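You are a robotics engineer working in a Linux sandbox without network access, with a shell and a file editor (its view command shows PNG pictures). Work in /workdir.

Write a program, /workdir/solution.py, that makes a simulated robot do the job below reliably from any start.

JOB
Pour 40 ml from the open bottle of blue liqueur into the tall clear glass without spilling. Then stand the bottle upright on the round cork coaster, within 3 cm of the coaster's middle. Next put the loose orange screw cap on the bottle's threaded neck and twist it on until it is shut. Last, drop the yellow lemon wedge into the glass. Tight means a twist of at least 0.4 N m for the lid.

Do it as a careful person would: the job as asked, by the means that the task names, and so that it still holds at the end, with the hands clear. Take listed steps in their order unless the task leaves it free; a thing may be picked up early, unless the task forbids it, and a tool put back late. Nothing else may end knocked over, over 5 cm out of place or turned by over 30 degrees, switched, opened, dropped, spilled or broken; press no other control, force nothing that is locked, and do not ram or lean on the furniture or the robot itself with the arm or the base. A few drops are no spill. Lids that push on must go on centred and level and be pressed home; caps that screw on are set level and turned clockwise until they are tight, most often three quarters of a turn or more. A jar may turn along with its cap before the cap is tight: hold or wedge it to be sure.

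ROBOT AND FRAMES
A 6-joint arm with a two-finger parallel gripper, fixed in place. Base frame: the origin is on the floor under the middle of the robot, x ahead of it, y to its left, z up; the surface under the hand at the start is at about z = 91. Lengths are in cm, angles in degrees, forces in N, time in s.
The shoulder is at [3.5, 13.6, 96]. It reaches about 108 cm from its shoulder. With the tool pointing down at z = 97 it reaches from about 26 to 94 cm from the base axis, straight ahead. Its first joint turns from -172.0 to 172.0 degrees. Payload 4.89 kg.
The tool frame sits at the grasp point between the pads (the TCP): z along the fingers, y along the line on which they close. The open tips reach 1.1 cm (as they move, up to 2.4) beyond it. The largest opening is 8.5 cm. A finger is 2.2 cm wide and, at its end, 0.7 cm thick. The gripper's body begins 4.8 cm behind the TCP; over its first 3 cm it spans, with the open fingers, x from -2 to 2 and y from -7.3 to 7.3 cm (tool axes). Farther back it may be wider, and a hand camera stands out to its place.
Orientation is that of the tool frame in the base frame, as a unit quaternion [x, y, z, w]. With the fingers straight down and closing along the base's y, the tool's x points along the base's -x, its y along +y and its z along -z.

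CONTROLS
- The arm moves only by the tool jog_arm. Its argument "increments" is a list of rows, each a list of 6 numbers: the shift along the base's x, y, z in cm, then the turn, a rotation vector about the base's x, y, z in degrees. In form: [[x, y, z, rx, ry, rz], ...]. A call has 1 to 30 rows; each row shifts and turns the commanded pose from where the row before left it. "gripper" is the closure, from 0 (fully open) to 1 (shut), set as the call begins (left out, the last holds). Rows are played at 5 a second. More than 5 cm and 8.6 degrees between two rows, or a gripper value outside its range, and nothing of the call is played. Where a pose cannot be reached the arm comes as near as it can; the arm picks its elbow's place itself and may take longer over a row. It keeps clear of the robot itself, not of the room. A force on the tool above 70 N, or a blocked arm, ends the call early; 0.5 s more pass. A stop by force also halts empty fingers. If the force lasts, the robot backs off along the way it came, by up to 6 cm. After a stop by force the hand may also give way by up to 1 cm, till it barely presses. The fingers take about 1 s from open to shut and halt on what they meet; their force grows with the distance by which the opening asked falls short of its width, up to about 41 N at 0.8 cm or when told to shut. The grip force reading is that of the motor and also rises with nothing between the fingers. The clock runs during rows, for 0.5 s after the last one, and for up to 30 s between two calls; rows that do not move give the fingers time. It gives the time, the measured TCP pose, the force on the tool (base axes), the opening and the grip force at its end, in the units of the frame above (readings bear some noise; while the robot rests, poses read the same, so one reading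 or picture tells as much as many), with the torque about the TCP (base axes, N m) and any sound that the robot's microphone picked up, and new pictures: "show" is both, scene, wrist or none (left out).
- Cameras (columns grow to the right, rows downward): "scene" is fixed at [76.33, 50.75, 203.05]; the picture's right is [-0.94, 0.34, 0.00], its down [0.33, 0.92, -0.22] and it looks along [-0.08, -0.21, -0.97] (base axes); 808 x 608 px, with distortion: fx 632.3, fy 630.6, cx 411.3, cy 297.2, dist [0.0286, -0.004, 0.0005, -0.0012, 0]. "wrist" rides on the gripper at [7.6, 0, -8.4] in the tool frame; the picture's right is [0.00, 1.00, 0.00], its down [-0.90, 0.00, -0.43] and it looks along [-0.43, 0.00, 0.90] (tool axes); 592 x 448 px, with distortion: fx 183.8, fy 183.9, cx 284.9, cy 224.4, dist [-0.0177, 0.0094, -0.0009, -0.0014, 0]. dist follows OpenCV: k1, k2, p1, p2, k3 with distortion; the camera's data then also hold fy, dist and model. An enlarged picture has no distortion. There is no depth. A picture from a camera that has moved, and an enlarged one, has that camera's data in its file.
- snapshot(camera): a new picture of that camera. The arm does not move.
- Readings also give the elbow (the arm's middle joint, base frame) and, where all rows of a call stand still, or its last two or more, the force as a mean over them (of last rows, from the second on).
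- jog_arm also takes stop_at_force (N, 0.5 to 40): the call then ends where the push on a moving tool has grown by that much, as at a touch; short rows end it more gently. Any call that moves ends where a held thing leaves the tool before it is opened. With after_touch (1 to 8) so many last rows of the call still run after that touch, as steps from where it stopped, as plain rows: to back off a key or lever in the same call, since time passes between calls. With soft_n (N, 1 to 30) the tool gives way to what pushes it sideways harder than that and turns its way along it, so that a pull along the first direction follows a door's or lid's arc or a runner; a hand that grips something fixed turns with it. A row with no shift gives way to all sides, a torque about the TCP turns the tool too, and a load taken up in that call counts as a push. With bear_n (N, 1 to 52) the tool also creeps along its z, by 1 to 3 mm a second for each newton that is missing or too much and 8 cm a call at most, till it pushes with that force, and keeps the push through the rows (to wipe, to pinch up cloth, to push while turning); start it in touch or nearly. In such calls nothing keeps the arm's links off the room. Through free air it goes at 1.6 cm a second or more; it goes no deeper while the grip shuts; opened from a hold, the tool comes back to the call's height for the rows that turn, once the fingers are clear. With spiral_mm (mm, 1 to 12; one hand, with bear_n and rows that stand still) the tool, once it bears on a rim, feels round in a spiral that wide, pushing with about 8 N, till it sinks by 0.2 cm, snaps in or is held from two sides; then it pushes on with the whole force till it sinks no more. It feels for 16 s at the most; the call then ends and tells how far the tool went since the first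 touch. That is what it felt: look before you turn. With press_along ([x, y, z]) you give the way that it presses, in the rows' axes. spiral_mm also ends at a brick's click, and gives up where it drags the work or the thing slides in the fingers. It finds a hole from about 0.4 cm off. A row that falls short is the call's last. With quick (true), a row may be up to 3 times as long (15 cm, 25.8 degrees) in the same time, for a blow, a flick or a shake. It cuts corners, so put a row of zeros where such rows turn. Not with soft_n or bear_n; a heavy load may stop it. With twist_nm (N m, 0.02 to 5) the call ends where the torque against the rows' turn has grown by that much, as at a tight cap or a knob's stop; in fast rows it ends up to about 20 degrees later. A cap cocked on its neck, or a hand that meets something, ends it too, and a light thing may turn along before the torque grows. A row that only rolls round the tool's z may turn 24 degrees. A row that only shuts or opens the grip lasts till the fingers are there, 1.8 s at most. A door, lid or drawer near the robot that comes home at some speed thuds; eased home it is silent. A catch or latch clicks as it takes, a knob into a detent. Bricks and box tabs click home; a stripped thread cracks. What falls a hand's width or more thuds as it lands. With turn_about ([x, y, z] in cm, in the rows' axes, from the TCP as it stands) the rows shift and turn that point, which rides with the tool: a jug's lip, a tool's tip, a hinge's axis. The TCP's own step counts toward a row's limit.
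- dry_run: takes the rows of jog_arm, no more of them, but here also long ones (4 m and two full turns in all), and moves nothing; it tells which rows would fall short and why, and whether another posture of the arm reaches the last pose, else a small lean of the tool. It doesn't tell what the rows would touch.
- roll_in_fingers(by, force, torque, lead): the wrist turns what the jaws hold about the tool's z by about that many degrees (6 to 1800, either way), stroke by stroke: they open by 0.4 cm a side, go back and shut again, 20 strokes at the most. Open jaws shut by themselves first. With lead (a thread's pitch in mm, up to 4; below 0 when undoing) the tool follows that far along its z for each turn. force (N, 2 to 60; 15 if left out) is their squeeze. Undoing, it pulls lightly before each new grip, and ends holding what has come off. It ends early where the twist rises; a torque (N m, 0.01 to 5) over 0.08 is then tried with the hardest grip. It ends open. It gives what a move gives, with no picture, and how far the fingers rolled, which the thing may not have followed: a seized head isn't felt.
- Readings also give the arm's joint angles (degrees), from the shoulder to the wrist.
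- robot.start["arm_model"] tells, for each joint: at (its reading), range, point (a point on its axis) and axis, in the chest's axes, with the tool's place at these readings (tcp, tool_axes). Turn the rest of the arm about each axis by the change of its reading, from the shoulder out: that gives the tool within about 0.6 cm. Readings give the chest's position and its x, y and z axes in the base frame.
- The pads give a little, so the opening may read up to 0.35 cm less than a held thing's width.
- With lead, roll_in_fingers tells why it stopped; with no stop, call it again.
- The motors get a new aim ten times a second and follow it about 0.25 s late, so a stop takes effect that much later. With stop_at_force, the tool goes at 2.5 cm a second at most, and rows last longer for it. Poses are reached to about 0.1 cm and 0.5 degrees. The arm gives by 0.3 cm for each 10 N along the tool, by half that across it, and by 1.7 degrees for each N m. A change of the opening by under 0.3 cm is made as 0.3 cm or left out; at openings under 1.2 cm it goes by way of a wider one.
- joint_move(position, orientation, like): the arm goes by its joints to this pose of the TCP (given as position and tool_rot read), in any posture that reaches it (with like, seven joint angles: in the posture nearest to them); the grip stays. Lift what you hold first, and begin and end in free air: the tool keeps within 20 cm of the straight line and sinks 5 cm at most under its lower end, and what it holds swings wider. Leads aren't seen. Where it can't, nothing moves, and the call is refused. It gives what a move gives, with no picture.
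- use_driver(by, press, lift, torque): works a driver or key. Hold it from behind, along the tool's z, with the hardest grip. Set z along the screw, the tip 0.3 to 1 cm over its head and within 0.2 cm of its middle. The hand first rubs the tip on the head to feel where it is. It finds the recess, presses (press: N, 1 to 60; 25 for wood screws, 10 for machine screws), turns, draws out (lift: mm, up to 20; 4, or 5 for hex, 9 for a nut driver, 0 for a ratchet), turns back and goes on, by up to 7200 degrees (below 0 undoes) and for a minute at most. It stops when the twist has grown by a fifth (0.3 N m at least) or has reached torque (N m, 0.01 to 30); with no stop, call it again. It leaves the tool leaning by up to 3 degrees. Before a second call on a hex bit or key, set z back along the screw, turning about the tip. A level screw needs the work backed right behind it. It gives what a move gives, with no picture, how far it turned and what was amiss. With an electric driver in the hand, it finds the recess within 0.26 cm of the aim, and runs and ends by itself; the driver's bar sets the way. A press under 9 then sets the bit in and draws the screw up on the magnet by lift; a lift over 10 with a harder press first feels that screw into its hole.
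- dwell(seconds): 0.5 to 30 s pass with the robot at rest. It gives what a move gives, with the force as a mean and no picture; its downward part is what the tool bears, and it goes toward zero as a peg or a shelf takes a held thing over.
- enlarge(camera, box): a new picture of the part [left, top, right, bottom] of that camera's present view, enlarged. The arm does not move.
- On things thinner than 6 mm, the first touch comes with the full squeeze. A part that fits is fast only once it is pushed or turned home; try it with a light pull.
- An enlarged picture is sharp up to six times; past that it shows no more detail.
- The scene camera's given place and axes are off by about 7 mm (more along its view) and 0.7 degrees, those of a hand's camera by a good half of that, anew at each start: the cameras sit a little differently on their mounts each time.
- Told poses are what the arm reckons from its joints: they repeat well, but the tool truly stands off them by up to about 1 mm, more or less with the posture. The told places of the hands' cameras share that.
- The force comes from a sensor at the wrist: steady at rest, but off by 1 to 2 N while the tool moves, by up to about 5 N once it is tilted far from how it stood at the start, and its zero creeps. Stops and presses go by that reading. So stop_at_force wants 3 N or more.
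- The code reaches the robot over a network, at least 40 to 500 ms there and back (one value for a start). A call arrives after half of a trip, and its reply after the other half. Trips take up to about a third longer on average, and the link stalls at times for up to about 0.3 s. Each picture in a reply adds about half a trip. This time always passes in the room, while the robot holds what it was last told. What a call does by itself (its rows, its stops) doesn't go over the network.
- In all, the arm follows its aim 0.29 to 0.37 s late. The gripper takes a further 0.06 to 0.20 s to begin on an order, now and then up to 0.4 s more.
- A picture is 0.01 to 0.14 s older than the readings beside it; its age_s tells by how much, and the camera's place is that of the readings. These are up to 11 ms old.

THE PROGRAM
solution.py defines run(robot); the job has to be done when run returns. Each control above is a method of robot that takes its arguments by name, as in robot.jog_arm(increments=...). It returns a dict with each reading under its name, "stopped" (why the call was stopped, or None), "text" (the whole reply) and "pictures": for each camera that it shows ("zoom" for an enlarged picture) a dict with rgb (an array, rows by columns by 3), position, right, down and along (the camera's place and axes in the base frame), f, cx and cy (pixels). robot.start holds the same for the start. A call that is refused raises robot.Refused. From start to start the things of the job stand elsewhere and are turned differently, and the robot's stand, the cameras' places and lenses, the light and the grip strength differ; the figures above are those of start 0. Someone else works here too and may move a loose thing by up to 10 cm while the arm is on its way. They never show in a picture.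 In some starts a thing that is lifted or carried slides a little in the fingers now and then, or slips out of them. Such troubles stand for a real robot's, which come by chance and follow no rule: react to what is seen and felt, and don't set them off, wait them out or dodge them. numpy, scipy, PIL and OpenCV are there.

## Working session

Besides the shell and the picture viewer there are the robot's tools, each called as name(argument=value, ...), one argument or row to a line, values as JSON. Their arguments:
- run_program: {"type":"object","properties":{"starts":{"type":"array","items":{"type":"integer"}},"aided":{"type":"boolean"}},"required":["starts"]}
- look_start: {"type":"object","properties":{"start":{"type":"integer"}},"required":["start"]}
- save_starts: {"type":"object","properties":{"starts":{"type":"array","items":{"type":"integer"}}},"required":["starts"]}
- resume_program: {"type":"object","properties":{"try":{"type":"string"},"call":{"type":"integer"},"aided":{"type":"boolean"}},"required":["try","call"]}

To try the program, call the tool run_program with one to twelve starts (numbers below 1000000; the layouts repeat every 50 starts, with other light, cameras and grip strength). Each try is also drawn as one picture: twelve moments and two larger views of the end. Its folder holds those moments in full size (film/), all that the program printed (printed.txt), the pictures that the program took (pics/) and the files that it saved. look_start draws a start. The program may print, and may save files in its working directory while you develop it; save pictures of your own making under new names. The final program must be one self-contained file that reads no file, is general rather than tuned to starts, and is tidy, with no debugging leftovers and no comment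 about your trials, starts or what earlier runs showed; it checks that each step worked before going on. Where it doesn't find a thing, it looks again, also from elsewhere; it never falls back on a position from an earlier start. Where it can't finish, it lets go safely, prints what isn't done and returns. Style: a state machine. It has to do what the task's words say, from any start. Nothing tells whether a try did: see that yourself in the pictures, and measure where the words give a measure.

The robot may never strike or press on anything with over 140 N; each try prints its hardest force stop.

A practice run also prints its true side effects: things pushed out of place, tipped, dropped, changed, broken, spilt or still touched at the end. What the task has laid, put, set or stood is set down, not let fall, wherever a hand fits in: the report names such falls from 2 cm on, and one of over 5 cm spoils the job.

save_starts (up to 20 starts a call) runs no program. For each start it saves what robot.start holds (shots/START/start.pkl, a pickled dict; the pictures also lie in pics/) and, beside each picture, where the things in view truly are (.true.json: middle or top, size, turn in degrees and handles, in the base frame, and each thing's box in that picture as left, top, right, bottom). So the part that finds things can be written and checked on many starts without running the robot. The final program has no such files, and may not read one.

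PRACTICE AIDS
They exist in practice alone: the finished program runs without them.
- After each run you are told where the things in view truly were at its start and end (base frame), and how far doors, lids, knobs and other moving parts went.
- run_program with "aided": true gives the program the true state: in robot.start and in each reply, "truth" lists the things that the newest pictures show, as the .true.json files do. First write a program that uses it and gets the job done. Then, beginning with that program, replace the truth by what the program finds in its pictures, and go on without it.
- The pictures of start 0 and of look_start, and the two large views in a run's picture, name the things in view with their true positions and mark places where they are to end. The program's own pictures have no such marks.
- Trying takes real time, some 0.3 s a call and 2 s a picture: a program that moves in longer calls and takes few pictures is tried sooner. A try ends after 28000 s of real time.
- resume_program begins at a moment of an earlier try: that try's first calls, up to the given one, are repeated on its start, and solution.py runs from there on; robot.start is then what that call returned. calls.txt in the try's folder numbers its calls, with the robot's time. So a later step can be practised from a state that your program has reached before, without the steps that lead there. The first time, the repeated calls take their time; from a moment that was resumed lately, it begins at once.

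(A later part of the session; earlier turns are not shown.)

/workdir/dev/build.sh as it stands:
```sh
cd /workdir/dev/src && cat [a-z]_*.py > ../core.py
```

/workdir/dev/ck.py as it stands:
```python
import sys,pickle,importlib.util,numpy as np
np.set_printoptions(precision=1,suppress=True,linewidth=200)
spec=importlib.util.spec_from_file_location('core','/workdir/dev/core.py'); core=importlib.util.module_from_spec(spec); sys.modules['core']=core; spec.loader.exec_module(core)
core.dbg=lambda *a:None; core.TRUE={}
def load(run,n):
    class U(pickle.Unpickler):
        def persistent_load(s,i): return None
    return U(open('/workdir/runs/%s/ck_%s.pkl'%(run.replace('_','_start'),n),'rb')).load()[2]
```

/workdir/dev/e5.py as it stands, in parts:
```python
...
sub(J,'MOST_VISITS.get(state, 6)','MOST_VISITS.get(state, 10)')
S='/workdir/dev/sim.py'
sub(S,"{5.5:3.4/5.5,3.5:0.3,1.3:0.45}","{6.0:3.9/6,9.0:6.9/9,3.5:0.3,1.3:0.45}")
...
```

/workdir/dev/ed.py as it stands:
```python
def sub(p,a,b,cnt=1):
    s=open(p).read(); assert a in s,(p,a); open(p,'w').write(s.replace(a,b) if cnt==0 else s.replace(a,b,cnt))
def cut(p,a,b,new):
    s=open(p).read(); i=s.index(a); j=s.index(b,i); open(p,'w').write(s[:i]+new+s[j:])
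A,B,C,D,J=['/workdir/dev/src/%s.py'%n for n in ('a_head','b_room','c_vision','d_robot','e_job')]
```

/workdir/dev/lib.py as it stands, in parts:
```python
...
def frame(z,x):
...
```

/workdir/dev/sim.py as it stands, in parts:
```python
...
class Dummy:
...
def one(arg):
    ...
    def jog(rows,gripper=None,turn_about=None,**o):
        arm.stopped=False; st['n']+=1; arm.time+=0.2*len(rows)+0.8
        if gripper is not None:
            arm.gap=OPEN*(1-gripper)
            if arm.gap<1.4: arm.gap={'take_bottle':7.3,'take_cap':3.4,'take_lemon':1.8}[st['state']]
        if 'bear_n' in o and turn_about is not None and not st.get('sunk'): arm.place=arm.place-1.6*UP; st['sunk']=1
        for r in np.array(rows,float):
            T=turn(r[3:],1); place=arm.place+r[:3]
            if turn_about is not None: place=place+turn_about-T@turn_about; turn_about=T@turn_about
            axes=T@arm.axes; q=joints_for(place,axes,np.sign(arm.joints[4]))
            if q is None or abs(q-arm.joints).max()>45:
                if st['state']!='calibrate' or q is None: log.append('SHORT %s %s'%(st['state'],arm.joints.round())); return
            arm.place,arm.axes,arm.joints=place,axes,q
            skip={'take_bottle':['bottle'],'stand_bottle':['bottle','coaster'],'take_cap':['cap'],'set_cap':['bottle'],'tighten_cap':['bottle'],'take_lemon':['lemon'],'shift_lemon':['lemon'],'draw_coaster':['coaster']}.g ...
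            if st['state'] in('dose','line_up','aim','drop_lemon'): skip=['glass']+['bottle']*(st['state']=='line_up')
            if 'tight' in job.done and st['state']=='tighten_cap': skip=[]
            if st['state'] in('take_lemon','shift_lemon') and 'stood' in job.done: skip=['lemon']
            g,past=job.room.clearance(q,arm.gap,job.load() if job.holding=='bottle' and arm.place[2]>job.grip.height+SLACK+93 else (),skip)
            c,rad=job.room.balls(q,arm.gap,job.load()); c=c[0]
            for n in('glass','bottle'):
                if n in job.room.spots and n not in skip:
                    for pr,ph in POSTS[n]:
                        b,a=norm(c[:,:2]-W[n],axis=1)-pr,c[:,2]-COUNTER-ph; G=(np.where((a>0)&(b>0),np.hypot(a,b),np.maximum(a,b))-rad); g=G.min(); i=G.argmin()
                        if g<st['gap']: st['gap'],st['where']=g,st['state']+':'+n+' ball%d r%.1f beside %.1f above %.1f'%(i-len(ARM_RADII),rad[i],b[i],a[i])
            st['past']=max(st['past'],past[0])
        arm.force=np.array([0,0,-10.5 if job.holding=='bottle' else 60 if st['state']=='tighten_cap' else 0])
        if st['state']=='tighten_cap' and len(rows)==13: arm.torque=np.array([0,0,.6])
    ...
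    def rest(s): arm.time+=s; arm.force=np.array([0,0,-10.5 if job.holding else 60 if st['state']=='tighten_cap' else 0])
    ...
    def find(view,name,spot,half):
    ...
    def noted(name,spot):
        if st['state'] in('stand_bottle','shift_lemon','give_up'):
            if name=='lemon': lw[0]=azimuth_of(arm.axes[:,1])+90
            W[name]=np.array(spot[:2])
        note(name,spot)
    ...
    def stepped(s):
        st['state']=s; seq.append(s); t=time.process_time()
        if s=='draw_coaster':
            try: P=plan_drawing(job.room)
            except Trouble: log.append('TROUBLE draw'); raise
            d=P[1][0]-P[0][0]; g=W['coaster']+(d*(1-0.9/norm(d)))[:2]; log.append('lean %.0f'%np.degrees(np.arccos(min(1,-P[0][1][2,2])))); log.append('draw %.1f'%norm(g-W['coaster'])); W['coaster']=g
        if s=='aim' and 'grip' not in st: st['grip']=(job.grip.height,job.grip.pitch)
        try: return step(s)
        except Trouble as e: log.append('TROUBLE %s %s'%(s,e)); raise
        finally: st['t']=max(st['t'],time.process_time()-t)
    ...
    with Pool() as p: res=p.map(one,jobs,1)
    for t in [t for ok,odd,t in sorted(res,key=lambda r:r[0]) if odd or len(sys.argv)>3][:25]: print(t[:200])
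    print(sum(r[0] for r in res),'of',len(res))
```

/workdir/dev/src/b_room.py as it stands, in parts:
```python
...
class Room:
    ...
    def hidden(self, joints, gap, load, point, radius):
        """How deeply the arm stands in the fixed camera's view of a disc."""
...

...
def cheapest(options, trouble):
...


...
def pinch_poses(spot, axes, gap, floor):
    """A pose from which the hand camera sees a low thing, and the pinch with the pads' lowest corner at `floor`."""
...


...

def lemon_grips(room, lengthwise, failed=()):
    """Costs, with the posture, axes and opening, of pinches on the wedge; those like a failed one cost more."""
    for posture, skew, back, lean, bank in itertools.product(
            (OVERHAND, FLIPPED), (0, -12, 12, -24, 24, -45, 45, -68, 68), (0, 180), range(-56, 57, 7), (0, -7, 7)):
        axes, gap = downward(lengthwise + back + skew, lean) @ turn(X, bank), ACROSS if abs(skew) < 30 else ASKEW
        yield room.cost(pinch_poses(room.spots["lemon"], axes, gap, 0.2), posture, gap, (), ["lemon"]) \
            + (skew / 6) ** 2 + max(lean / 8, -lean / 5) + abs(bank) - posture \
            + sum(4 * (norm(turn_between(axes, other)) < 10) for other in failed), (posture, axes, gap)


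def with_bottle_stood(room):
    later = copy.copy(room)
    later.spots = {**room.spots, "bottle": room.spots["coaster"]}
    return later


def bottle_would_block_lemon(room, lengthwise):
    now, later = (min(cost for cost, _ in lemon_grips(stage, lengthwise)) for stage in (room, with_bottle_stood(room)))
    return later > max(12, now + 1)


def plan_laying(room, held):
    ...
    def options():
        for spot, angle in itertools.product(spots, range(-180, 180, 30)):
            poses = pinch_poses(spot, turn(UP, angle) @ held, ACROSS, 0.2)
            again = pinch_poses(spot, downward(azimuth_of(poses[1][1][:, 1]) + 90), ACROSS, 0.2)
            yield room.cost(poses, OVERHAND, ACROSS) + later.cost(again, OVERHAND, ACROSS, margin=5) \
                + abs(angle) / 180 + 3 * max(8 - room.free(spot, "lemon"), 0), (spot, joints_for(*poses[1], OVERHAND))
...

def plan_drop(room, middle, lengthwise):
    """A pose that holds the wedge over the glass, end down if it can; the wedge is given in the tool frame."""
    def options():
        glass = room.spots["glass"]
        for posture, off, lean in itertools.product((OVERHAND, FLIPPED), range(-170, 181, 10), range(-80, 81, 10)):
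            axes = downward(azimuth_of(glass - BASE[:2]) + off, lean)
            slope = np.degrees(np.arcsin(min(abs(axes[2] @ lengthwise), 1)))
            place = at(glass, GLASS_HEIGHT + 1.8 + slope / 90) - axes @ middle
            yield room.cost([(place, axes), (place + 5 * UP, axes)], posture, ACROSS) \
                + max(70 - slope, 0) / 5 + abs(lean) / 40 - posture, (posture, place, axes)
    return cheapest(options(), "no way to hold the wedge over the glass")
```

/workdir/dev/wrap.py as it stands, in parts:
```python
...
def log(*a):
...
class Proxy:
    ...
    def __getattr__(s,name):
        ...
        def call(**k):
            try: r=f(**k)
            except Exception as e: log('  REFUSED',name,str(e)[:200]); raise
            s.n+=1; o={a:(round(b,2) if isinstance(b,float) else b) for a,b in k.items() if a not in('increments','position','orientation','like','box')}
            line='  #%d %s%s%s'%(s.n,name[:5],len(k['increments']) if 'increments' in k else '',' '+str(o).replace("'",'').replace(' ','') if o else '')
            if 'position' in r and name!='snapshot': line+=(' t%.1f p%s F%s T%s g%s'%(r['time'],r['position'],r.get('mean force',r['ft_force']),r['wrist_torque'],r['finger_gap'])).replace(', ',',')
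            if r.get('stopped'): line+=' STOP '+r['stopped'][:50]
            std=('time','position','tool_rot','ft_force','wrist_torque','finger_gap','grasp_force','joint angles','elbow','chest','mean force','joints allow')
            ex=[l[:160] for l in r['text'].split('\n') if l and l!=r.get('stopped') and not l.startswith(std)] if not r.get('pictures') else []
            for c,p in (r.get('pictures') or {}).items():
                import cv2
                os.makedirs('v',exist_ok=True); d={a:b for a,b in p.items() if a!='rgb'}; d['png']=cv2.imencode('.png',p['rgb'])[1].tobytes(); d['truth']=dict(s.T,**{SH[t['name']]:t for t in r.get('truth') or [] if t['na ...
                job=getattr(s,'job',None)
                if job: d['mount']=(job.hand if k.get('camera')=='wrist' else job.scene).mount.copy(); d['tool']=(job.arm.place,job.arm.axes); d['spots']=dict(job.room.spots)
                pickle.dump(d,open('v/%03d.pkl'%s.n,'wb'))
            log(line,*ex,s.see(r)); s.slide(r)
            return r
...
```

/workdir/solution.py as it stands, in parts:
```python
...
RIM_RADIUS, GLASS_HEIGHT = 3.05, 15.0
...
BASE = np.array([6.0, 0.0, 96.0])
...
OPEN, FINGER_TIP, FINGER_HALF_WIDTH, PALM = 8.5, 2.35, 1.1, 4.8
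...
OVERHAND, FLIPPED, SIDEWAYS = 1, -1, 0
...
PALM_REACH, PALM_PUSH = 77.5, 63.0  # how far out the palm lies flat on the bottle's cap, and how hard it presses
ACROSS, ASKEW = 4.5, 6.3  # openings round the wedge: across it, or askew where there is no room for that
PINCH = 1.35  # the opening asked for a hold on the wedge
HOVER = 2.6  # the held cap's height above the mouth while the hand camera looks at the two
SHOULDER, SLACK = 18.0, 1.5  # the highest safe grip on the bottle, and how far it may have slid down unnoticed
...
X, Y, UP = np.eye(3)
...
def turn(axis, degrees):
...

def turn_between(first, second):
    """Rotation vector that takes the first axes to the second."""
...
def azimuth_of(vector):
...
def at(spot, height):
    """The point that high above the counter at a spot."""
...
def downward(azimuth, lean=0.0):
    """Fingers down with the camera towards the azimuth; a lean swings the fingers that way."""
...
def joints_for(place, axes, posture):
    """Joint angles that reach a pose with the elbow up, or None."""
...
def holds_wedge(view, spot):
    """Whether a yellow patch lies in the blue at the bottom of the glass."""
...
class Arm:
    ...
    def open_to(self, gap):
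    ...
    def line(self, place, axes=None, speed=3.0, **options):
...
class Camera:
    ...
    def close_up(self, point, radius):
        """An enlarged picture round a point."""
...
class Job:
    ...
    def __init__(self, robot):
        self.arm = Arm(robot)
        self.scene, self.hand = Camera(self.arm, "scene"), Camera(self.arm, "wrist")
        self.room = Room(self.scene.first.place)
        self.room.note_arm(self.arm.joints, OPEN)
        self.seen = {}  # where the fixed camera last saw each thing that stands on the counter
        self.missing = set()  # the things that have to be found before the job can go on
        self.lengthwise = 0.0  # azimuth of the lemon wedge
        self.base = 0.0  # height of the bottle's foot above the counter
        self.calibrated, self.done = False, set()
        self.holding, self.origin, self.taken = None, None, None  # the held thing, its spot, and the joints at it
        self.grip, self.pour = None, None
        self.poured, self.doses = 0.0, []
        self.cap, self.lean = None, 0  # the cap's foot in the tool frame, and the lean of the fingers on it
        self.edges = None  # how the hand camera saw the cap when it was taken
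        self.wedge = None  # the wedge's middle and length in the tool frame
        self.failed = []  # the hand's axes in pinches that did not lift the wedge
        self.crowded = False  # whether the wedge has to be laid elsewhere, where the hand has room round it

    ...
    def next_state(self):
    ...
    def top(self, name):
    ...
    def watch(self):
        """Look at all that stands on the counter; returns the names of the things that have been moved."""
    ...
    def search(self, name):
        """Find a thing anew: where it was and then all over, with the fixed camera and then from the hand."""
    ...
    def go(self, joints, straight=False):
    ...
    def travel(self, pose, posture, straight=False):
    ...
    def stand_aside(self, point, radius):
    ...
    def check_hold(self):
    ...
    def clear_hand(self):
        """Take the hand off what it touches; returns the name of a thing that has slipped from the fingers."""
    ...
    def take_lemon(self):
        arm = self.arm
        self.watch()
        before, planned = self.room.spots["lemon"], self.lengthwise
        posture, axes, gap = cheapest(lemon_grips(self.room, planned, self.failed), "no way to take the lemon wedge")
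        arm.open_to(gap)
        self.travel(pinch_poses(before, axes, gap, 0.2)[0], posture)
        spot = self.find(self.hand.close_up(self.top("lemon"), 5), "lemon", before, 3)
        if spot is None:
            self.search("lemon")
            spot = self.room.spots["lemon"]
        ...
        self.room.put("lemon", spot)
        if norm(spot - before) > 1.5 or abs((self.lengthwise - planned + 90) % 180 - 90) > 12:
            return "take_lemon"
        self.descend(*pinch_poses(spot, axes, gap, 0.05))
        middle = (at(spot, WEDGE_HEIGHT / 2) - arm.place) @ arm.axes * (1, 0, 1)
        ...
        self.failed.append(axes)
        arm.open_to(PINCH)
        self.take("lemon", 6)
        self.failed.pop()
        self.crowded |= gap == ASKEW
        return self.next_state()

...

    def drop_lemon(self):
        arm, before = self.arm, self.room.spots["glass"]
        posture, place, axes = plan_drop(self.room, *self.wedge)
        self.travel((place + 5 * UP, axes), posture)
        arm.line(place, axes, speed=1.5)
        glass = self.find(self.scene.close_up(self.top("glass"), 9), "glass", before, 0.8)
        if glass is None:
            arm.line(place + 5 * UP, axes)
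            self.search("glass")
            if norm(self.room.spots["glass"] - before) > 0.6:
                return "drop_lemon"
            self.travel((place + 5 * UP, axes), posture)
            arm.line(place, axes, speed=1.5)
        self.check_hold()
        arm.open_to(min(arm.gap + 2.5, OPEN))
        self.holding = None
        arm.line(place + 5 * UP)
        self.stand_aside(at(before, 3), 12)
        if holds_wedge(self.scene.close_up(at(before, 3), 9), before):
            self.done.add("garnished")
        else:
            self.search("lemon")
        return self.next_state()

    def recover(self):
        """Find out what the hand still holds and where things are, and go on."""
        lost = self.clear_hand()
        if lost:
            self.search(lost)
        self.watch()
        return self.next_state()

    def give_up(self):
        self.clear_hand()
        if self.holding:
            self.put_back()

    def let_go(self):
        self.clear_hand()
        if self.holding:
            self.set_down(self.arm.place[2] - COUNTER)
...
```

```bash
cd /workdir/dev; python - <<'E'
from ed import *
sub(A,'''ACROSS, ASKEW = 4.5, 6.3  # openings round the wedge: across it, or askew where there is no room for that
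PINCH = 1.35  # the opening asked for a hold on the wedge
''','''ACROSS, ALONG, PINCH = 4.5, 6.5, 1.35  # openings across and along the wedge, and the one asked for a hold on it
''')
cut(B,'def lemon_grips(','def with_bottle_stood','''def lemon_grips(room, lengthwise, fallen=False, failed=()):
    """Costs, with the posture, axes, opening and skew, of pinches on the wedge; those like a failed one cost more.

    Standing on its peel it is held best by its ends, which lie deep in the pads; fallen over, by its sides.
    """
    best = 0 if fallen else 90
    for posture, skew, lean, bank in itertools.product(
            (OVERHAND, FLIPPED), (0, -12, 12, -24, 24, -45, 45, -65, 65, -80, 80, 90), range(-56, 57, 7), (0, -7, 7)):
        off, gap = min(abs(skew), 90 - abs(skew)), ACROSS if abs(skew) < 30 else ALONG
        for back in (0, 180):
            axes = downward(lengthwise + back + skew, lean) @ turn(X, bank)
            yield room.cost(pinch_poses(room.spots["lemon"], axes, gap, 0.2), posture, gap, (), ["lemon"]) \\
                + (off / 6) ** 2 + 8 * (abs(abs(skew) - best) > 24) + max(lean / 8, -lean / 5) + abs(bank) - posture \\
                + sum(4 * (norm(turn_between(axes, other)) < 10) for other in failed), (posture, axes, gap, off)


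''')
sub(B,'return later > max(12, now + 1)','return later > max(20, now + 1)')
sub(B,'''            poses = pinch_poses(spot, turn(UP, angle) @ held, ACROSS, 0.2)
            again = pinch_poses(spot, downward(azimuth_of(poses[1][1][:, 1]) + 90), ACROSS, 0.2)
            yield room.cost(poses, OVERHAND, ACROSS) + later.cost(again, OVERHAND, ACROSS, margin=5) \\''',
'''            poses = pinch_poses(spot, turn(UP, angle) @ held, ALONG, 0.2)
            again = pinch_poses(spot, downward(azimuth_of(poses[1][1][:, 1]) + 90), ALONG, 0.2)
            yield room.cost(poses, OVERHAND, ALONG) + later.cost(again, OVERHAND, ALONG, margin=5) \\''')
s=open(B).read(); i=s.index('def plan_drop(')
s=s[:i]+'''def plan_drop(room, middle, lengthwise, gap):
    """Poses short of the glass, with its rim in sight, and over it; the wedge is given in the tool frame."""
    def options():
        glass = room.spots["glass"]
        for posture, off, lean in itertools.product((OVERHAND, FLIPPED), range(-170, 181, 10), range(-80, 81, 10)):
            axes = downward(azimuth_of(glass - BASE[:2]) + off, lean)
            slope = np.degrees(np.arcsin(min(abs(axes[2] @ lengthwise), 1)))
            place = at(glass, GLASS_HEIGHT + 2.1 + slope / 130) - axes @ middle
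            short, over = (place + 2.5 * UP - 4.5 * axes[:, 2], axes), (place, axes)
            cost = room.cost([short, over], posture, gap)
            if np.isfinite(cost):
                cost += room.hidden(joints_for(*short, posture), gap, (), at(glass, GLASS_HEIGHT), RIM_RADIUS)
                yield cost + max(70 - slope, 0) / 5 + abs(lean) / 40 - posture, (posture, short, over)
    return cheapest(options(), "no way to hold the wedge over the glass")


'''
open(B,'w').write(s)
sub(J,'''        self.failed = []  # the hand's axes in pinches that did not lift the wedge
''','''        self.fallen, self.failed = False, []  # whether it has fallen, and the axes of pinches that did not lift it
''')
sub(J,'''        posture, axes, gap = cheapest(lemon_grips(self.room, planned, self.failed), "no way to take the lemon wedge")
''','''        grips = lemon_grips(self.room, planned, self.fallen, self.failed)
        posture, axes, gap, skew = cheapest(grips, "no way to take the lemon wedge")
''')
sub(J,'self.crowded |= gap == ASKEW','self.crowded |= skew > 24')
cut(J,'    def drop_lemon(self):','    def give_up(self):','''    def drop_lemon(self):
        arm, before = self.arm, self.room.spots["glass"]
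        opening = min(arm.gap + 2.5, OPEN)
        posture, short, over = plan_drop(self.room, *self.wedge, opening)
        self.travel(short, posture)
        glass = self.find(self.scene.close_up(self.top("glass"), 9), "glass", before, 0.8)
        dbg("glass", glass, before, TRUE.get("glass", {}).get("centre"), "lean", np.degrees(np.arccos(min(1, -over[1][2, 2]))))
        if glass is None or norm(glass - before) > 0.6:
            self.search("glass")
            if norm(self.room.spots["glass"] - before) > 0.6:
                return "drop_lemon"
            self.travel(short, posture)
        arm.line(*over, speed=1.5)
        self.check_hold()
        arm.open_to(opening)
        self.holding = None
        arm.line(*short)
        return "check_garnish"

    def check_garnish(self):
        bottom = at(self.room.spots["glass"], 3)
        self.stand_aside(bottom, 12)
        if holds_wedge(self.scene.close_up(bottom, 9), bottom[:2]):
            self.done.add("garnished")
        else:
            self.fallen = True
            self.search("lemon")
        return self.next_state()

    def recover(self):
        """Find out what the hand still holds and where things are, and go on."""
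        lost = self.clear_hand()
        self.fallen |= lost == "lemon"
        if lost == "lemon" and "tight" in self.done:
            return "check_garnish"
        if lost:
            self.search(lost)
        self.watch()
        return self.next_state()

''')
E
sh build.sh; tail -c 300 src/b_room.py | cat -A | tail -5
python - <<'E'
import re
s=open('/workdir/dev/sim.py').read()
s=s.replace("'take_lemon':1.8}[st['state']]","'take_lemon':4.4 if was>6 else 1.8}[st['state']]").replace("            arm.gap=OPEN*(1-gripper)\n","            was=arm.gap; arm.gap=OPEN*(1-gripper)\n")
s=s.replace("if name=='lemon': lw[0]=azimuth_of(arm.axes[:,1])+90","if name=='lemon': lw[0]=azimuth_of(arm.axes[:,1])+90*(arm.gap<6)")
s=s.replace("        if s=='aim' and 'grip' not in st:","        if s=='drop_lemon': log.append('pinch %.1f'%arm.gap)\n        if s=='aim' and 'grip' not in st:")
open('/workdir/dev/sim.py','w').write(s)
E
cat > creep.py <<'E'
import sys; sys.path.insert(0,'/workdir/dev')
import wrap, numpy as np, itertools
def hook(core,job,P):
    J=core.Job; cal=J.calibrate; drop=J.drop_lemon
    pick=int(abs(P.T['bottle']['centre'][0])*10)%3; skew=(90,78,102)[pick]; wrap.log('CREEP skew',skew)
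    def lemon_grips(room, lengthwise, fallen=False, failed=()):
        for posture, back, lean in itertools.product((core.OVERHAND, core.FLIPPED), (0, 180), range(-56, 57, 7)):
            axes, gap = core.downward(lengthwise + back + skew, lean), 6.5
            yield room.cost(core.pinch_poses(room.spots["lemon"], axes, gap, 0.2), posture, gap, (), ["lemon"]) + max(lean / 8, -lean / 5) - posture, (posture, axes, gap, 0)
    core.lemon_grips=lemon_grips
    def calibrate(self):
        s=cal(self)
        if not self.calibrated: return s
        self.done|={'poured','stood','capped','tight'}; self.crowded=False
        return 'take_lemon'
    def drop_lemon(self):
        arm=self.arm; home=arm.joints; t0=arm.time
        posture,short,over=core.plan_drop(self.room,*self.wedge,7.0)
        def say(tag):
            t=P.T.get('lemon'); wrap.log('CREEP',tag,'t %.0f'%(arm.time-t0),(np.array(t['centre'])-arm.place)@arm.axes,'gap',arm.gap,'tilt',t['tilt'],'yaw',t['yaw'])
        say('start')
        try:
            for k in range(3):
                self.travel(short,posture); say('out')
                self.go(home); say('back')
        except core.Trouble as e: say('LOST'); return None
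        drop(self); wrap.log('CREEP dropped',P.T['lemon']['centre'],P.T['glass']['centre'])
    J.calibrate,J.drop_lemon=calibrate,drop_lemon
def run(robot): wrap.run(robot,hook=hook)
E
cp creep.py ../solution.py; (OMP_NUM_THREADS=1 nice python sim.py "range(50)" "[0]" > a.txt 2>&1 &) ; nproc
```

```text
                cost += room.hidden(joints_for(*short, posture), gap, (), at(glass, GLASS_HEIGHT), RIM_RADIUS)$
                yield cost + max(70 - slope, 0) / 5 + abs(lean) / 40 - posture, (posture, short, over)$
    return cheapest(options(), "no way to hold the wedge over the glass")$
$
$
2
```

run_program(
  starts=[292,252,125,209,603,604,601,606,608,274],
  aided=true,
)

```text
start 292: the program ran to its end; ended at 44 s after 20 calls; force stops 0; side effects: none; picture: runs/083_start292/film.png
truly, at the start (base frame, cm): blue curacao bottle middle [73.0, 43.3, 105.9], turned 118.0 degrees; tall glass middle [93.2, 19.3, 98.5], turned -169.0 degrees; coaster middle [53.5, 13.0, 91.3], turned 134.0 degrees; lemon wedge middle [90.1, -8.8, 91.9], turned -22.0 degrees
truly, at the end (base frame, cm): blue curacao bottle middle [73.0, 43.3, 105.9], turned 118.0 degrees; tall glass middle [93.2, 19.3, 98.5], turned -169.0 degrees; coaster middle [53.5, 13.0, 91.3], turned 134.0 degrees; lemon wedge middle [100.7, 34.0, 92.6], turned -18.0 degrees; lime wedge middle [102.1, 10.0, 91.9], turned -135.0 degrees; lid middle [64.3, 7.8, 92.2], turned -135.0 degrees
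truly, parts that move: top bar sink unit drawer slides from 0 (shut) to 475 (open) mm: 0 at the start, 0 to 0 on the way, 0 at the end; second bar sink unit drawer slides from 0 (shut) to 475 (open) mm: 0 at the start, 0 to 0 on the way, 0 at the end
Not done: drop the lemon wedge into the glass

start 252: the program ran to its end; ended at 57 s after 24 calls; force stops 0; side effects: none; picture: runs/083_start252/film.png
truly, at the start (base frame, cm): blue curacao bottle middle [65.1, 57.6, 105.9], turned -161.0 degrees; tall glass middle [86.8, -2.9, 98.5], turned 151.0 degrees; coaster middle [58.6, 33.6, 91.3], turned 8.0 degrees; lemon wedge middle [58.6, -2.0, 91.9], turned -143.0 degrees
truly, at the end (base frame, cm): blue curacao bottle middle [65.1, 57.6, 105.9], turned -161.0 degrees; tall glass middle [86.8, -2.9, 98.5], turned 151.0 degrees; coaster middle [58.6, 33.6, 91.3], turned 8.0 degrees; lemon wedge middle [65.8, -9.0, 91.7], turned -136.0 degrees; lime wedge middle [66.8, -20.2, 91.9], turned 180.0 degrees; lid middle [46.0, 5.0, 92.2], turned 180.0 degrees
truly, parts that move: top bar sink unit drawer slides from 0 (shut) to 475 (open) mm: 0 at the start, 0 to 0 on the way, 0 at the end; second bar sink unit drawer slides from 0 (shut) to 475 (open) mm: 0 at the start, 0 to 0 on the way, 0 at the end
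Not done: drop the lemon wedge into the glass

start 125: the program ran to its end; ended at 54 s after 23 calls; force stops 0; side effects: none; picture: runs/083_start125/film.png
truly, at the start (base frame, cm): blue curacao bottle middle [50.7, 46.3, 105.9], turned 134.0 degrees; tall glass middle [89.4, 8.6, 98.5], turned -27.0 degrees; coaster middle [43.4, 25.3, 91.3], turned 53.0 degrees; lemon wedge middle [84.7, -22.1, 91.9], turned 141.0 degrees
truly, at the end (base frame, cm): blue curacao bottle middle [50.7, 46.3, 105.9], turned 134.0 degrees; tall glass middle [89.4, 8.6, 98.5], turned -27.0 degrees; coaster middle [43.4, 25.3, 91.3], turned 53.0 degrees; lemon wedge middle [88.6, -21.0, 91.9], turned -73.0 degrees; lime wedge middle [93.3, -0.2, 91.9], turned -135.0 degrees; lid middle [64.3, 14.9, 92.2], turned -135.0 degrees
truly, parts that move: top bar sink unit drawer slides from 0 (shut) to 475 (open) mm: 0 at the start, 0 to 0 on the way, 0 at the end; second bar sink unit drawer slides from 0 (shut) to 475 (open) mm: 0 at the start, 0 to 0 on the way, 0 at the end
Not done: drop the lemon wedge into the glass

start 209: the program ran to its end; ended at 60 s after 25 calls; force stops 0; side effects: none; picture: runs/083_start209/film.png
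truly, at the start (base frame, cm): blue curacao bottle middle [37.9, 44.7, 105.9], turned 5.0 degrees; tall glass middle [92.1, 36.3, 98.5], turned 116.0 degrees; coaster middle [75.2, 25.0, 91.3], turned 129.0 degrees; lemon wedge middle [92.0, 12.6, 91.9], turned -7.0 degrees
truly, at the end (base frame, cm): blue curacao bottle middle [37.9, 44.7, 105.9], turned 5.0 degrees; tall glass middle [92.1, 36.3, 98.5], turned 116.0 degrees; coaster middle [75.2, 25.0, 91.3], turned 129.0 degrees; lemon wedge middle [72.6, 22.6, 92.3], turned 138.0 degrees; lid middle [71.4, 14.8, 92.2], turned -135.0 degrees
truly, parts that move: top bar sink unit drawer slides from 0 (shut) to 475 (open) mm: 0 at the start, 0 to 0 on the way, 0 at the end; second bar sink unit drawer slides from 0 (shut) to 475 (open) mm: 0 at the start, 0 to 0 on the way, 0 at the end
Not done: drop the lemon wedge into the glass

start 603: the program ran to its end; ended at 61 s after 24 calls; force stops 0; side effects: none; picture: runs/083_start603/film.png
truly, at the start (base frame, cm): blue curacao bottle middle [51.4, 47.9, 105.9], turned 116.0 degrees; tall glass middle [74.0, 28.1, 98.5], turned 41.0 degrees; coaster middle [59.0, 27.4, 91.3], turned 139.0 degrees; lemon wedge middle [75.2, 6.8, 91.9], turned 52.0 degrees
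truly, at the end (base frame, cm): blue curacao bottle middle [51.4, 47.9, 105.9], turned 116.0 degrees; tall glass middle [74.0, 28.1, 98.5], turned 41.0 degrees; coaster middle [59.0, 27.4, 91.3], turned 139.0 degrees; lemon wedge middle [74.5, 10.6, 91.7], turned 124.0 degrees; lid middle [64.3, 14.9, 92.2], turned -135.0 degrees; lime wedge middle [93.0, 0.1, 91.9], turned -135.0 degrees
truly, parts that move: top bar sink unit drawer slides from 0 (shut) to 475 (open) mm: 0 at the start, 0 to 0 on the way, 0 at the end; second bar sink unit drawer slides from 0 (shut) to 475 (open) mm: 0 at the start, 0 to 0 on the way, 0 at the end
Not done: drop the lemon wedge into the glass

start 604: the program ran to its end; ended at 50 s after 23 calls; force stops 0; side effects: none; picture: runs/083_start604/film.png
truly, at the start (base frame, cm): blue curacao bottle middle [47.6, 31.2, 105.9], turned 5.0 degrees; tall glass middle [91.5, 37.2, 98.5], turned 91.0 degrees; coaster middle [65.0, 44.1, 91.3], turned -9.0 degrees; lemon wedge middle [68.3, 30.2, 91.9], turned 37.0 degrees
truly, at the end (base frame, cm): blue curacao bottle middle [47.6, 31.2, 105.9], turned 5.0 degrees; tall glass middle [91.5, 37.2, 98.5], turned 91.0 degrees; coaster middle [65.0, 44.1, 91.3], turned -9.0 degrees; lemon wedge middle [68.8, 27.4, 91.5], turned -130.0 degrees; lid middle [64.3, 14.9, 92.2], turned -135.0 degrees
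truly, parts that move: top bar sink unit drawer slides from 0 (shut) to 475 (open) mm: 0 at the start, 0 to 0 on the way, 0 at the end; second bar sink unit drawer slides from 0 (shut) to 475 (open) mm: 0 at the start, 0 to 0 on the way, 0 at the end
Not done: drop the lemon wedge into the glass

start 601: the program ran to its end; ended at 51 s after 24 calls; force stops 0; side effects: none; picture: runs/083_start601/film.png
truly, at the start (base frame, cm): blue curacao bottle middle [53.3, 46.3, 105.9], turned -65.0 degrees; tall glass middle [69.2, 2.6, 98.5], turned -24.0 degrees; coaster middle [68.8, 21.0, 91.3], turned 4.0 degrees; lemon wedge middle [72.4, -16.9, 91.9], turned -38.0 degrees
truly, at the end (base frame, cm): blue curacao bottle middle [53.3, 46.3, 105.9], turned -65.0 degrees; tall glass middle [69.2, 2.6, 98.5], turned -24.0 degrees; coaster middle [68.8, 21.0, 91.3], turned 4.0 degrees; lemon wedge middle [72.3, -17.5, 91.9], turned -83.0 degrees; lid middle [60.8, 11.3, 92.2], turned -135.0 degrees
truly, parts that move: top bar sink unit drawer slides from 0 (shut) to 475 (open) mm: 0 at the start, 0 to 0 on the way, 0 at the end; second bar sink unit drawer slides from 0 (shut) to 475 (open) mm: 0 at the start, 0 to 0 on the way, 0 at the end
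take_lemon: the arm was held up
All done.

start 606: the program ran to its end; ended at 109 s after 38 calls; force stops 0; side effects: none; picture: runs/083_start606/film.png
truly, at the start (base frame, cm): blue curacao bottle middle [38.5, 51.3, 105.9], turned -42.0 degrees; tall glass middle [70.1, 29.0, 98.5], turned 133.0 degrees; coaster middle [54.8, 35.9, 91.3], turned -30.0 degrees; lemon wedge middle [81.5, 12.2, 91.9], turned 0.0 degrees
truly, at the end (base frame, cm): blue curacao bottle middle [38.5, 51.3, 105.9], turned -42.0 degrees; tall glass middle [70.1, 29.0, 98.5], turned 133.0 degrees; coaster middle [54.8, 35.9, 91.3], turned -30.0 degrees; lemon wedge middle [70.8, 29.0, 93.2], turned 163.0 degrees; lid middle [60.8, 11.3, 92.2], turned -135.0 degrees; lime wedge middle [97.7, 12.6, 91.9], turned -135.0 degrees
truly, parts that move: top bar sink unit drawer slides from 0 (shut) to 475 (open) mm: 0 at the start, 0 to 0 on the way, 0 at the end; second bar sink unit drawer slides from 0 (shut) to 475 (open) mm: 0 at the start, 0 to 0 on the way, 0 at the end
Not done: drop the lemon wedge into the glass

start 608: the program ran to its end; ended at 42 s after 42 calls; force stops 0; side effects: none; picture: runs/083_start608/film.png
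truly, at the start (base frame, cm): blue curacao bottle middle [41.3, 25.6, 105.9], turned 113.0 degrees; tall glass middle [85.1, 23.5, 98.5], turned -174.0 degrees; coaster middle [57.7, 35.4, 91.3], turned 51.0 degrees; lemon wedge middle [94.5, 0.0, 91.9], turned -12.0 degrees
truly, at the end (base frame, cm): blue curacao bottle middle [41.3, 25.6, 105.9], turned 113.0 degrees; tall glass middle [85.1, 23.5, 98.5], turned -174.0 degrees; coaster middle [57.7, 35.4, 91.3], turned 51.0 degrees; lemon wedge middle [94.5, 0.0, 91.9], turned -12.0 degrees
truly, parts that move: top bar sink unit drawer slides from 0 (shut) to 475 (open) mm: 0 at the start, 0 to 0 on the way, 0 at the end
take_lemon: no way to take the lemon wedge
take_lemon: no way to take the lemon wedge
take_lemon: no way to take the lemon wedge
take_lemon: no way to take the lemon wedge
take_lemon: no way to take the lemon wedge
take_lemon: no way to take the lemon wedge
take_lemon: no way to take the lemon wedge
take_lemon: no way to take the lemon wedge
take_lemon: no way to take the lemon wedge
take_lemon: no way to take the lemon wedge
Not done: drop the lemon wedge into the glass

start 274: the program ran to its end; ended at 97 s after 40 calls; force stops 0; side effects: none; picture: runs/083_start274/film.png
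truly, at the start (base frame, cm): blue curacao bottle middle [77.6, 64.1, 105.9], turned -155.0 degrees; tall glass middle [84.1, 51.7, 98.5], turned 144.0 degrees; coaster middle [50.3, 53.2, 91.3], turned -122.0 degrees; lemon wedge middle [87.7, 32.3, 91.9], turned -1.0 degrees
truly, at the end (base frame, cm): blue curacao bottle middle [77.6, 64.1, 105.9], turned -155.0 degrees; tall glass middle [84.1, 51.7, 98.5], turned 144.0 degrees; coaster middle [50.3, 53.2, 91.3], turned -122.0 degrees; lemon wedge middle [77.9, 49.9, 91.9], turned 124.0 degrees; lime wedge middle [102.8, 24.8, 91.9], turned -135.0 degrees; lid middle [64.3, 21.9, 92.2], turned -135.0 degrees
truly, parts that move: top bar sink unit drawer slides from 0 (shut) to 475 (open) mm: 0 at the start, 0 to 0 on the way, 0 at the end; second bar sink unit drawer slides from 0 (shut) to 475 (open) mm: 0 at the start, 0 to 0 on the way, 0 at the end
take_lemon: the arm was held up
Not done: drop the lemon wedge into the glass
```

```bash
cd /workdir/dev; cp v6.py ../solution.py; for d in ../runs/083_*; do echo $d; grep -h "CREEP\|TROUBLE\|yellow\|> glass\|> lemon" $d/log.txt | uniq; done; cat a.txt; sed -n '/STATE take_lemon/,$p' ../runs/083_start601/log.txt | cut -c1-200
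```

```text
../runs/083_start125
CREEP skew 90
   > lemon [ 84.7  -21.95] 141.3524080056843 [84.7, -22.1, 91.9] 141.0 lean 0.0
CREEP start t 0 [ 0.12 -0.01  1.51] gap 4.36 tilt 1 yaw 141.0
CREEP out t 4 [ 0.13 -0.01  1.46] gap 4.36 tilt 39 yaw 156.0
CREEP back t 8 [0.13 0.01 1.47] gap 4.36 tilt 1 yaw 141.0
CREEP out t 12 [0.12 0.01 1.54] gap 4.36 tilt 39 yaw 156.0
CREEP LOST t 15 [ 0.87 -4.    8.75] gap 1.32 tilt 0 yaw -73.0
../runs/083_start209
CREEP skew 78
   > lemon [91.9  12.64] 173.87636471444634 [92.0, 12.6, 91.9] -7.0 lean 7.000000000000024
CREEP start t 0 [ 0.01 -0.08  1.67] gap 4.2 tilt 0 yaw -7.0
CREEP out t 10 [-0.02 -0.13  1.66] gap 4.2 tilt 57 yaw 179.0
CREEP back t 20 [-0.04 -0.12  1.6 ] gap 4.2 tilt 0 yaw -7.0
CREEP LOST t 28 [19.57 -5.32  9.8 ] gap 1.39 tilt 120 yaw 138.0
../runs/083_start252
CREEP skew 90
   > lemon [58.64 -1.89] -143.83888204857755 [58.6, -2.0, 91.9] -143.0 lean 8.537736462515939e-07
CREEP start t 0 [0.07 0.06 1.48] gap 4.38 tilt 1 yaw -143.0
CREEP out t 5 [0.05 0.09 1.52] gap 4.38 tilt 10 yaw 134.0
CREEP back t 10 [0.07 0.09 1.48] gap 4.38 tilt 1 yaw -143.0
CREEP out t 14 [0.1  0.08 1.49] gap 4.38 tilt 10 yaw 133.0
CREEP LOST t 18 [ 5.01  4.01 12.54] gap 1.36 tilt 120 yaw -136.0
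../runs/083_start274
CREEP skew 102
   > lemon [87.49 32.24] 178.49453980202202 [87.7, 32.3, 91.9] -1.0 lean 14.000000000000027
   > TROUBLE the arm was held up
   > yellow 0.0017533489
   > lemon [86.99 32.8 ] 133.42468210469062 [87.2, 32.8, 91.9] -47.0 lean 7.000000000000024
CREEP start t 0 [0.1 0.2 1.7] gap 4.29 tilt 1 yaw -47.0
CREEP out t 11 [0.22 0.1  1.68] gap 4.29 tilt 47 yaw 134.0
CREEP back t 21 [0.11 0.3  1.67] gap 4.29 tilt 1 yaw -47.0
CREEP out t 32 [0.18 0.06 1.65] gap 4.29 tilt 46 yaw 134.0
CREEP LOST t 36 [12.28  7.3  15.08] gap 1.31 tilt 0 yaw 124.0
../runs/083_start292
CREEP skew 78
   > lemon [89.96 -9.01] 159.17503713868805 [90.1, -8.8, 91.9] -22.0 lean 0.0
CREEP start t 0 [-0.31  0.12  1.51] gap 4.32 tilt 0 yaw -22.0
CREEP LOST t 6 [-14.77 -16.13  16.49] gap 1.35 tilt 1 yaw -24.0
../runs/083_start601
CREEP skew 102
   > lemon [ 72.2  -16.98] 143.58051576103935 [72.4, -16.9, 91.9] -38.0 lean 7.000000000000024
   > TROUBLE the arm was held up
   > yellow 0.027501598
../runs/083_start603
CREEP skew 78
   > lemon [75.24  6.89] 53.3807185746525 [75.2, 6.8, 91.9] 52.0 lean 0.0
CREEP start t 0 [ 0.05 -0.12  1.55] gap 4.28 tilt 1 yaw 53.0
CREEP out t 4 [ 0.03 -0.15  1.54] gap 4.28 tilt 30 yaw 13.0
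CREEP back t 8 [-0.   -0.11  1.5 ] gap 4.24 tilt 1 yaw 53.0
CREEP out t 12 [ 0.08 -0.1   1.53] gap 4.24 tilt 30 yaw 13.0
CREEP back t 16 [ 0.04 -0.08  1.49] gap 4.24 tilt 1 yaw 53.0
CREEP LOST t 18 [-1.45 -2.04 10.75] gap 1.31 tilt 120 yaw 124.0
../runs/083_start604
CREEP skew 102
   > lemon [68.21 30.03] -142.92112958433222 [68.3, 30.2, 91.9] 37.0 lean 0.0
CREEP start t 0 [-0.1  -0.24  1.52] gap 4.25 tilt 1 yaw 37.0
CREEP out t 4 [-0.12 -0.2   1.57] gap 4.25 tilt 50 yaw 63.0
CREEP back t 8 [-0.17 -0.18  1.53] gap 4.25 tilt 1 yaw 37.0
CREEP LOST t 10 [ 1.92  1.66 14.64] gap 1.33 tilt 120 yaw -130.0
../runs/083_start606
CREEP skew 78
   > lemon [81.32 12.09] -178.08292123129257 [81.5, 12.2, 91.9] 0.0 lean 0.0
CREEP start t 0 [-0.21  0.18  1.43] gap 4.28 tilt 0 yaw 0.0
CREEP out t 9 [-0.2   0.12  1.51] gap 4.28 tilt 40 yaw -137.0
CREEP back t 18 [-0.25  0.13  1.46] gap 4.28 tilt 0 yaw 0.0
CREEP out t 26 [-0.16  0.11  1.48] gap 4.28 tilt 39 yaw -136.0
CREEP back t 35 [-0.23  0.16  1.49] gap 4.28 tilt 0 yaw 0.0
CREEP out t 44 [-0.16  0.16  1.47] gap 4.28 tilt 40 yaw -137.0
CREEP back t 52 [-0.25  0.18  1.51] gap 4.28 tilt 0 yaw 0.0
   > glass [69.89 29.17] [69.89 29.17] [70.1, 29.0, 98.5] lean 39.99999999999999
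CREEP dropped [70.8, 29.0, 93.2] [70.1, 29.0, 98.5]
../runs/083_start608
CREEP skew 102
   > TROUBLE no way to take the lemon wedge
50 of 50
STATE take_lemon call 11
  #12 snaps {camera:scene} 
  #13 jog_a3 {gripper:0.24} t23.8 p[56.32,8.44,131.0] F[0.1,0.09,-0.61] T[-0.02,0.04,-0.01] g6.51 
  #14 jog_a18 t28.8 p[67.99,-3.15,116.34] F[0.1,0.0,-0.2] T[0.0,0.02,0.0] g6.51 
  #15 jog_a18 t33.3 p[72.28,-16.11,99.67] F[0.4,-0.2,-0.5] T[0.02,0.06,0.0] g6.51 
  #16 enlar {camera:wrist} 
   > lemon [ 72.2  -16.98] 143.58051576103935 [72.4, -16.9, 91.9] -38.0 lean 7.000000000000024
  #17 jog_a4 t35.5 p[72.47,-16.39,99.45] F[0.2,0.3,0.5] T[-0.03,0.05,-0.01] g6.51 
  #18 jog_a9 {stop_at_force:8} t39.1 p[72.26,-16.83,93.52] F[0.0,0.2,-0.3] T[-0.03,0.01,0.01] g6.51 
  #19 jog_a3 {gripper:0.84} t41.8 p[72.34,-16.83,94.66] F[-0.45,0.83,12.12] T[0.01,0.14,0.06] g1.65  |lemon 72.4,-17.4,91.9 y-76 t1
  #20 jog_a9 t43.6 p[72.27,-16.8,97.07] F[0.1,0.2,0.2] T[-0.02,0.01,0.0] g1.29 STOP stopped in row 6: the held thing left the tool; th  |lemon 72.3,-17.5,91.9 y-83 t0
   > HELD lemon [-0.05 -0.34  5.21] tilt 0 call 20
   > TROUBLE the arm was held up
STATE recover call 20
  #21 dwell {seconds:0.5} t44.9 p[72.27,-16.8,97.06] F[0.19,0.31,-0.16] T[-0.02,0.03,-0.01] g1.29 
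  #22 jog_a3 {gripper:0.35} t47.0 p[72.27,-16.8,97.06] F[0.18,0.29,-0.13] T[-0.04,0.01,-0.01] g5.56 
STATE check_garnish call 22
  #23 jog_a12 t50.5 p[58.48,-11.0,131.03] F[0.2,0.1,-0.1] T[-0.01,0.03,-0.01] g5.56 
  #24 enlar {camera:scene} 
   > yellow 0.027501598
```

```bash
cd /workdir/dev; python - <<'E'
from ed import *
sub(A,'''ACROSS, ALONG, PINCH = 4.5, 6.5, 1.35  # openings across and along the wedge, and the one asked for a hold on it
''','''ACROSS, ALONG = 4.5, 6.5  # openings round the wedge
FIRM, GENTLE = 1.35, 4.5  # the openings asked for a hold on its sides, and on its ends
''')
cut(B,'def lemon_grips(','def with_bottle_stood','''def lemon_grips(room, lengthwise, fallen=False, failed=()):
    """Costs, with the posture, axes, opening and skew, of pinches on the wedge; those like a failed one cost more.

    Standing on its peel it is held best by its ends, which lie deep in the pads; fallen over, only by its sides.
    """
    skews = {skew: (skew / 6) ** 2 + 8 for skew in (0, -12, 12, -24, 24, -45, 45, -68, 68)}
    if not fallen:
        skews[90] = 0
    for posture, skew, back, lean, bank in itertools.product(
            (OVERHAND, FLIPPED), skews, (0, 180), range(-56, 57, 7), (0, -7, 7)):
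        axes, gap = downward(lengthwise + back + skew, lean) @ turn(X, bank), ACROSS if abs(skew) < 30 else ALONG
        yield room.cost(pinch_poses(room.spots["lemon"], axes, gap, 0.2), posture, gap, (), ["lemon"]) \\
            + skews[skew] + max(lean / 8, -lean / 5) + abs(bank) - posture \\
            + sum(4 * (norm(turn_between(axes, other)) < 10) for other in failed), (posture, axes, gap, abs(skew))


''')
sub(J,'''        if norm(spot - before) > 1.5 or abs((self.lengthwise - planned + 90) % 180 - 90) > 12:
            return "take_lemon"
''','''        turned = (self.lengthwise - planned + 90) % 180 - 90
        if norm(spot - before) > 1.5 or abs(turned) > 12:
            return "take_lemon"
        axes = turn(UP, turned * (skew == 90)) @ axes
''')
sub(J,'arm.open_to(PINCH)','arm.open_to(GENTLE if skew == 90 else FIRM)')
sub(J,'self.crowded |= skew > 24','self.crowded |= 30 < skew < 90')
sub('wrap.py',"""' t%.1f p%s F%s T%s g%s'%(r['time'],r['position'],r.get('mean force',r['ft_force']),r['wrist_torque'],r['finger_gap'])""","""' t%.1f p%s F%s T%s g%s/%s'%(r['time'],r['position'],r.get('mean force',r['ft_force']),r['wrist_torque'],r['finger_gap'],r['grasp_force'])""")
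sub('sim.py',"            if arm.gap<1.4: arm.gap","            if arm.gap<1.4 or abs(arm.gap-GENTLE)<.01 and was==ALONG and arm.place[2]<96: arm.gap")
sub('sim.py',"'take_lemon':4.4 if was>6 else 1.8}","'take_lemon':4.55 if arm.gap>4 else 1.8}")
sub('creep.py',"skew=(90,78,102)[pick]","skew=(90,86,94)[pick]")
sub('creep.py',"(posture, axes, gap, 0)","(posture, axes, gap, 90)")
sub('creep.py',"        drop(self); wrap","        drop(self); arm.open_to(core.GENTLE); arm.rest(0.5); wrap")
E
sh build.sh; cp creep.py ../solution.py; (OMP_NUM_THREADS=1 nice python sim.py "range(50)" "[0]" all > a.txt 2>&1 &) ; sed -i 's/\[:25\]: print(t\[:200\])/[:(60 if len(sys.argv)>3 else 25)]: print(t[:200])/' sim.py
```

```text
(no output)
```

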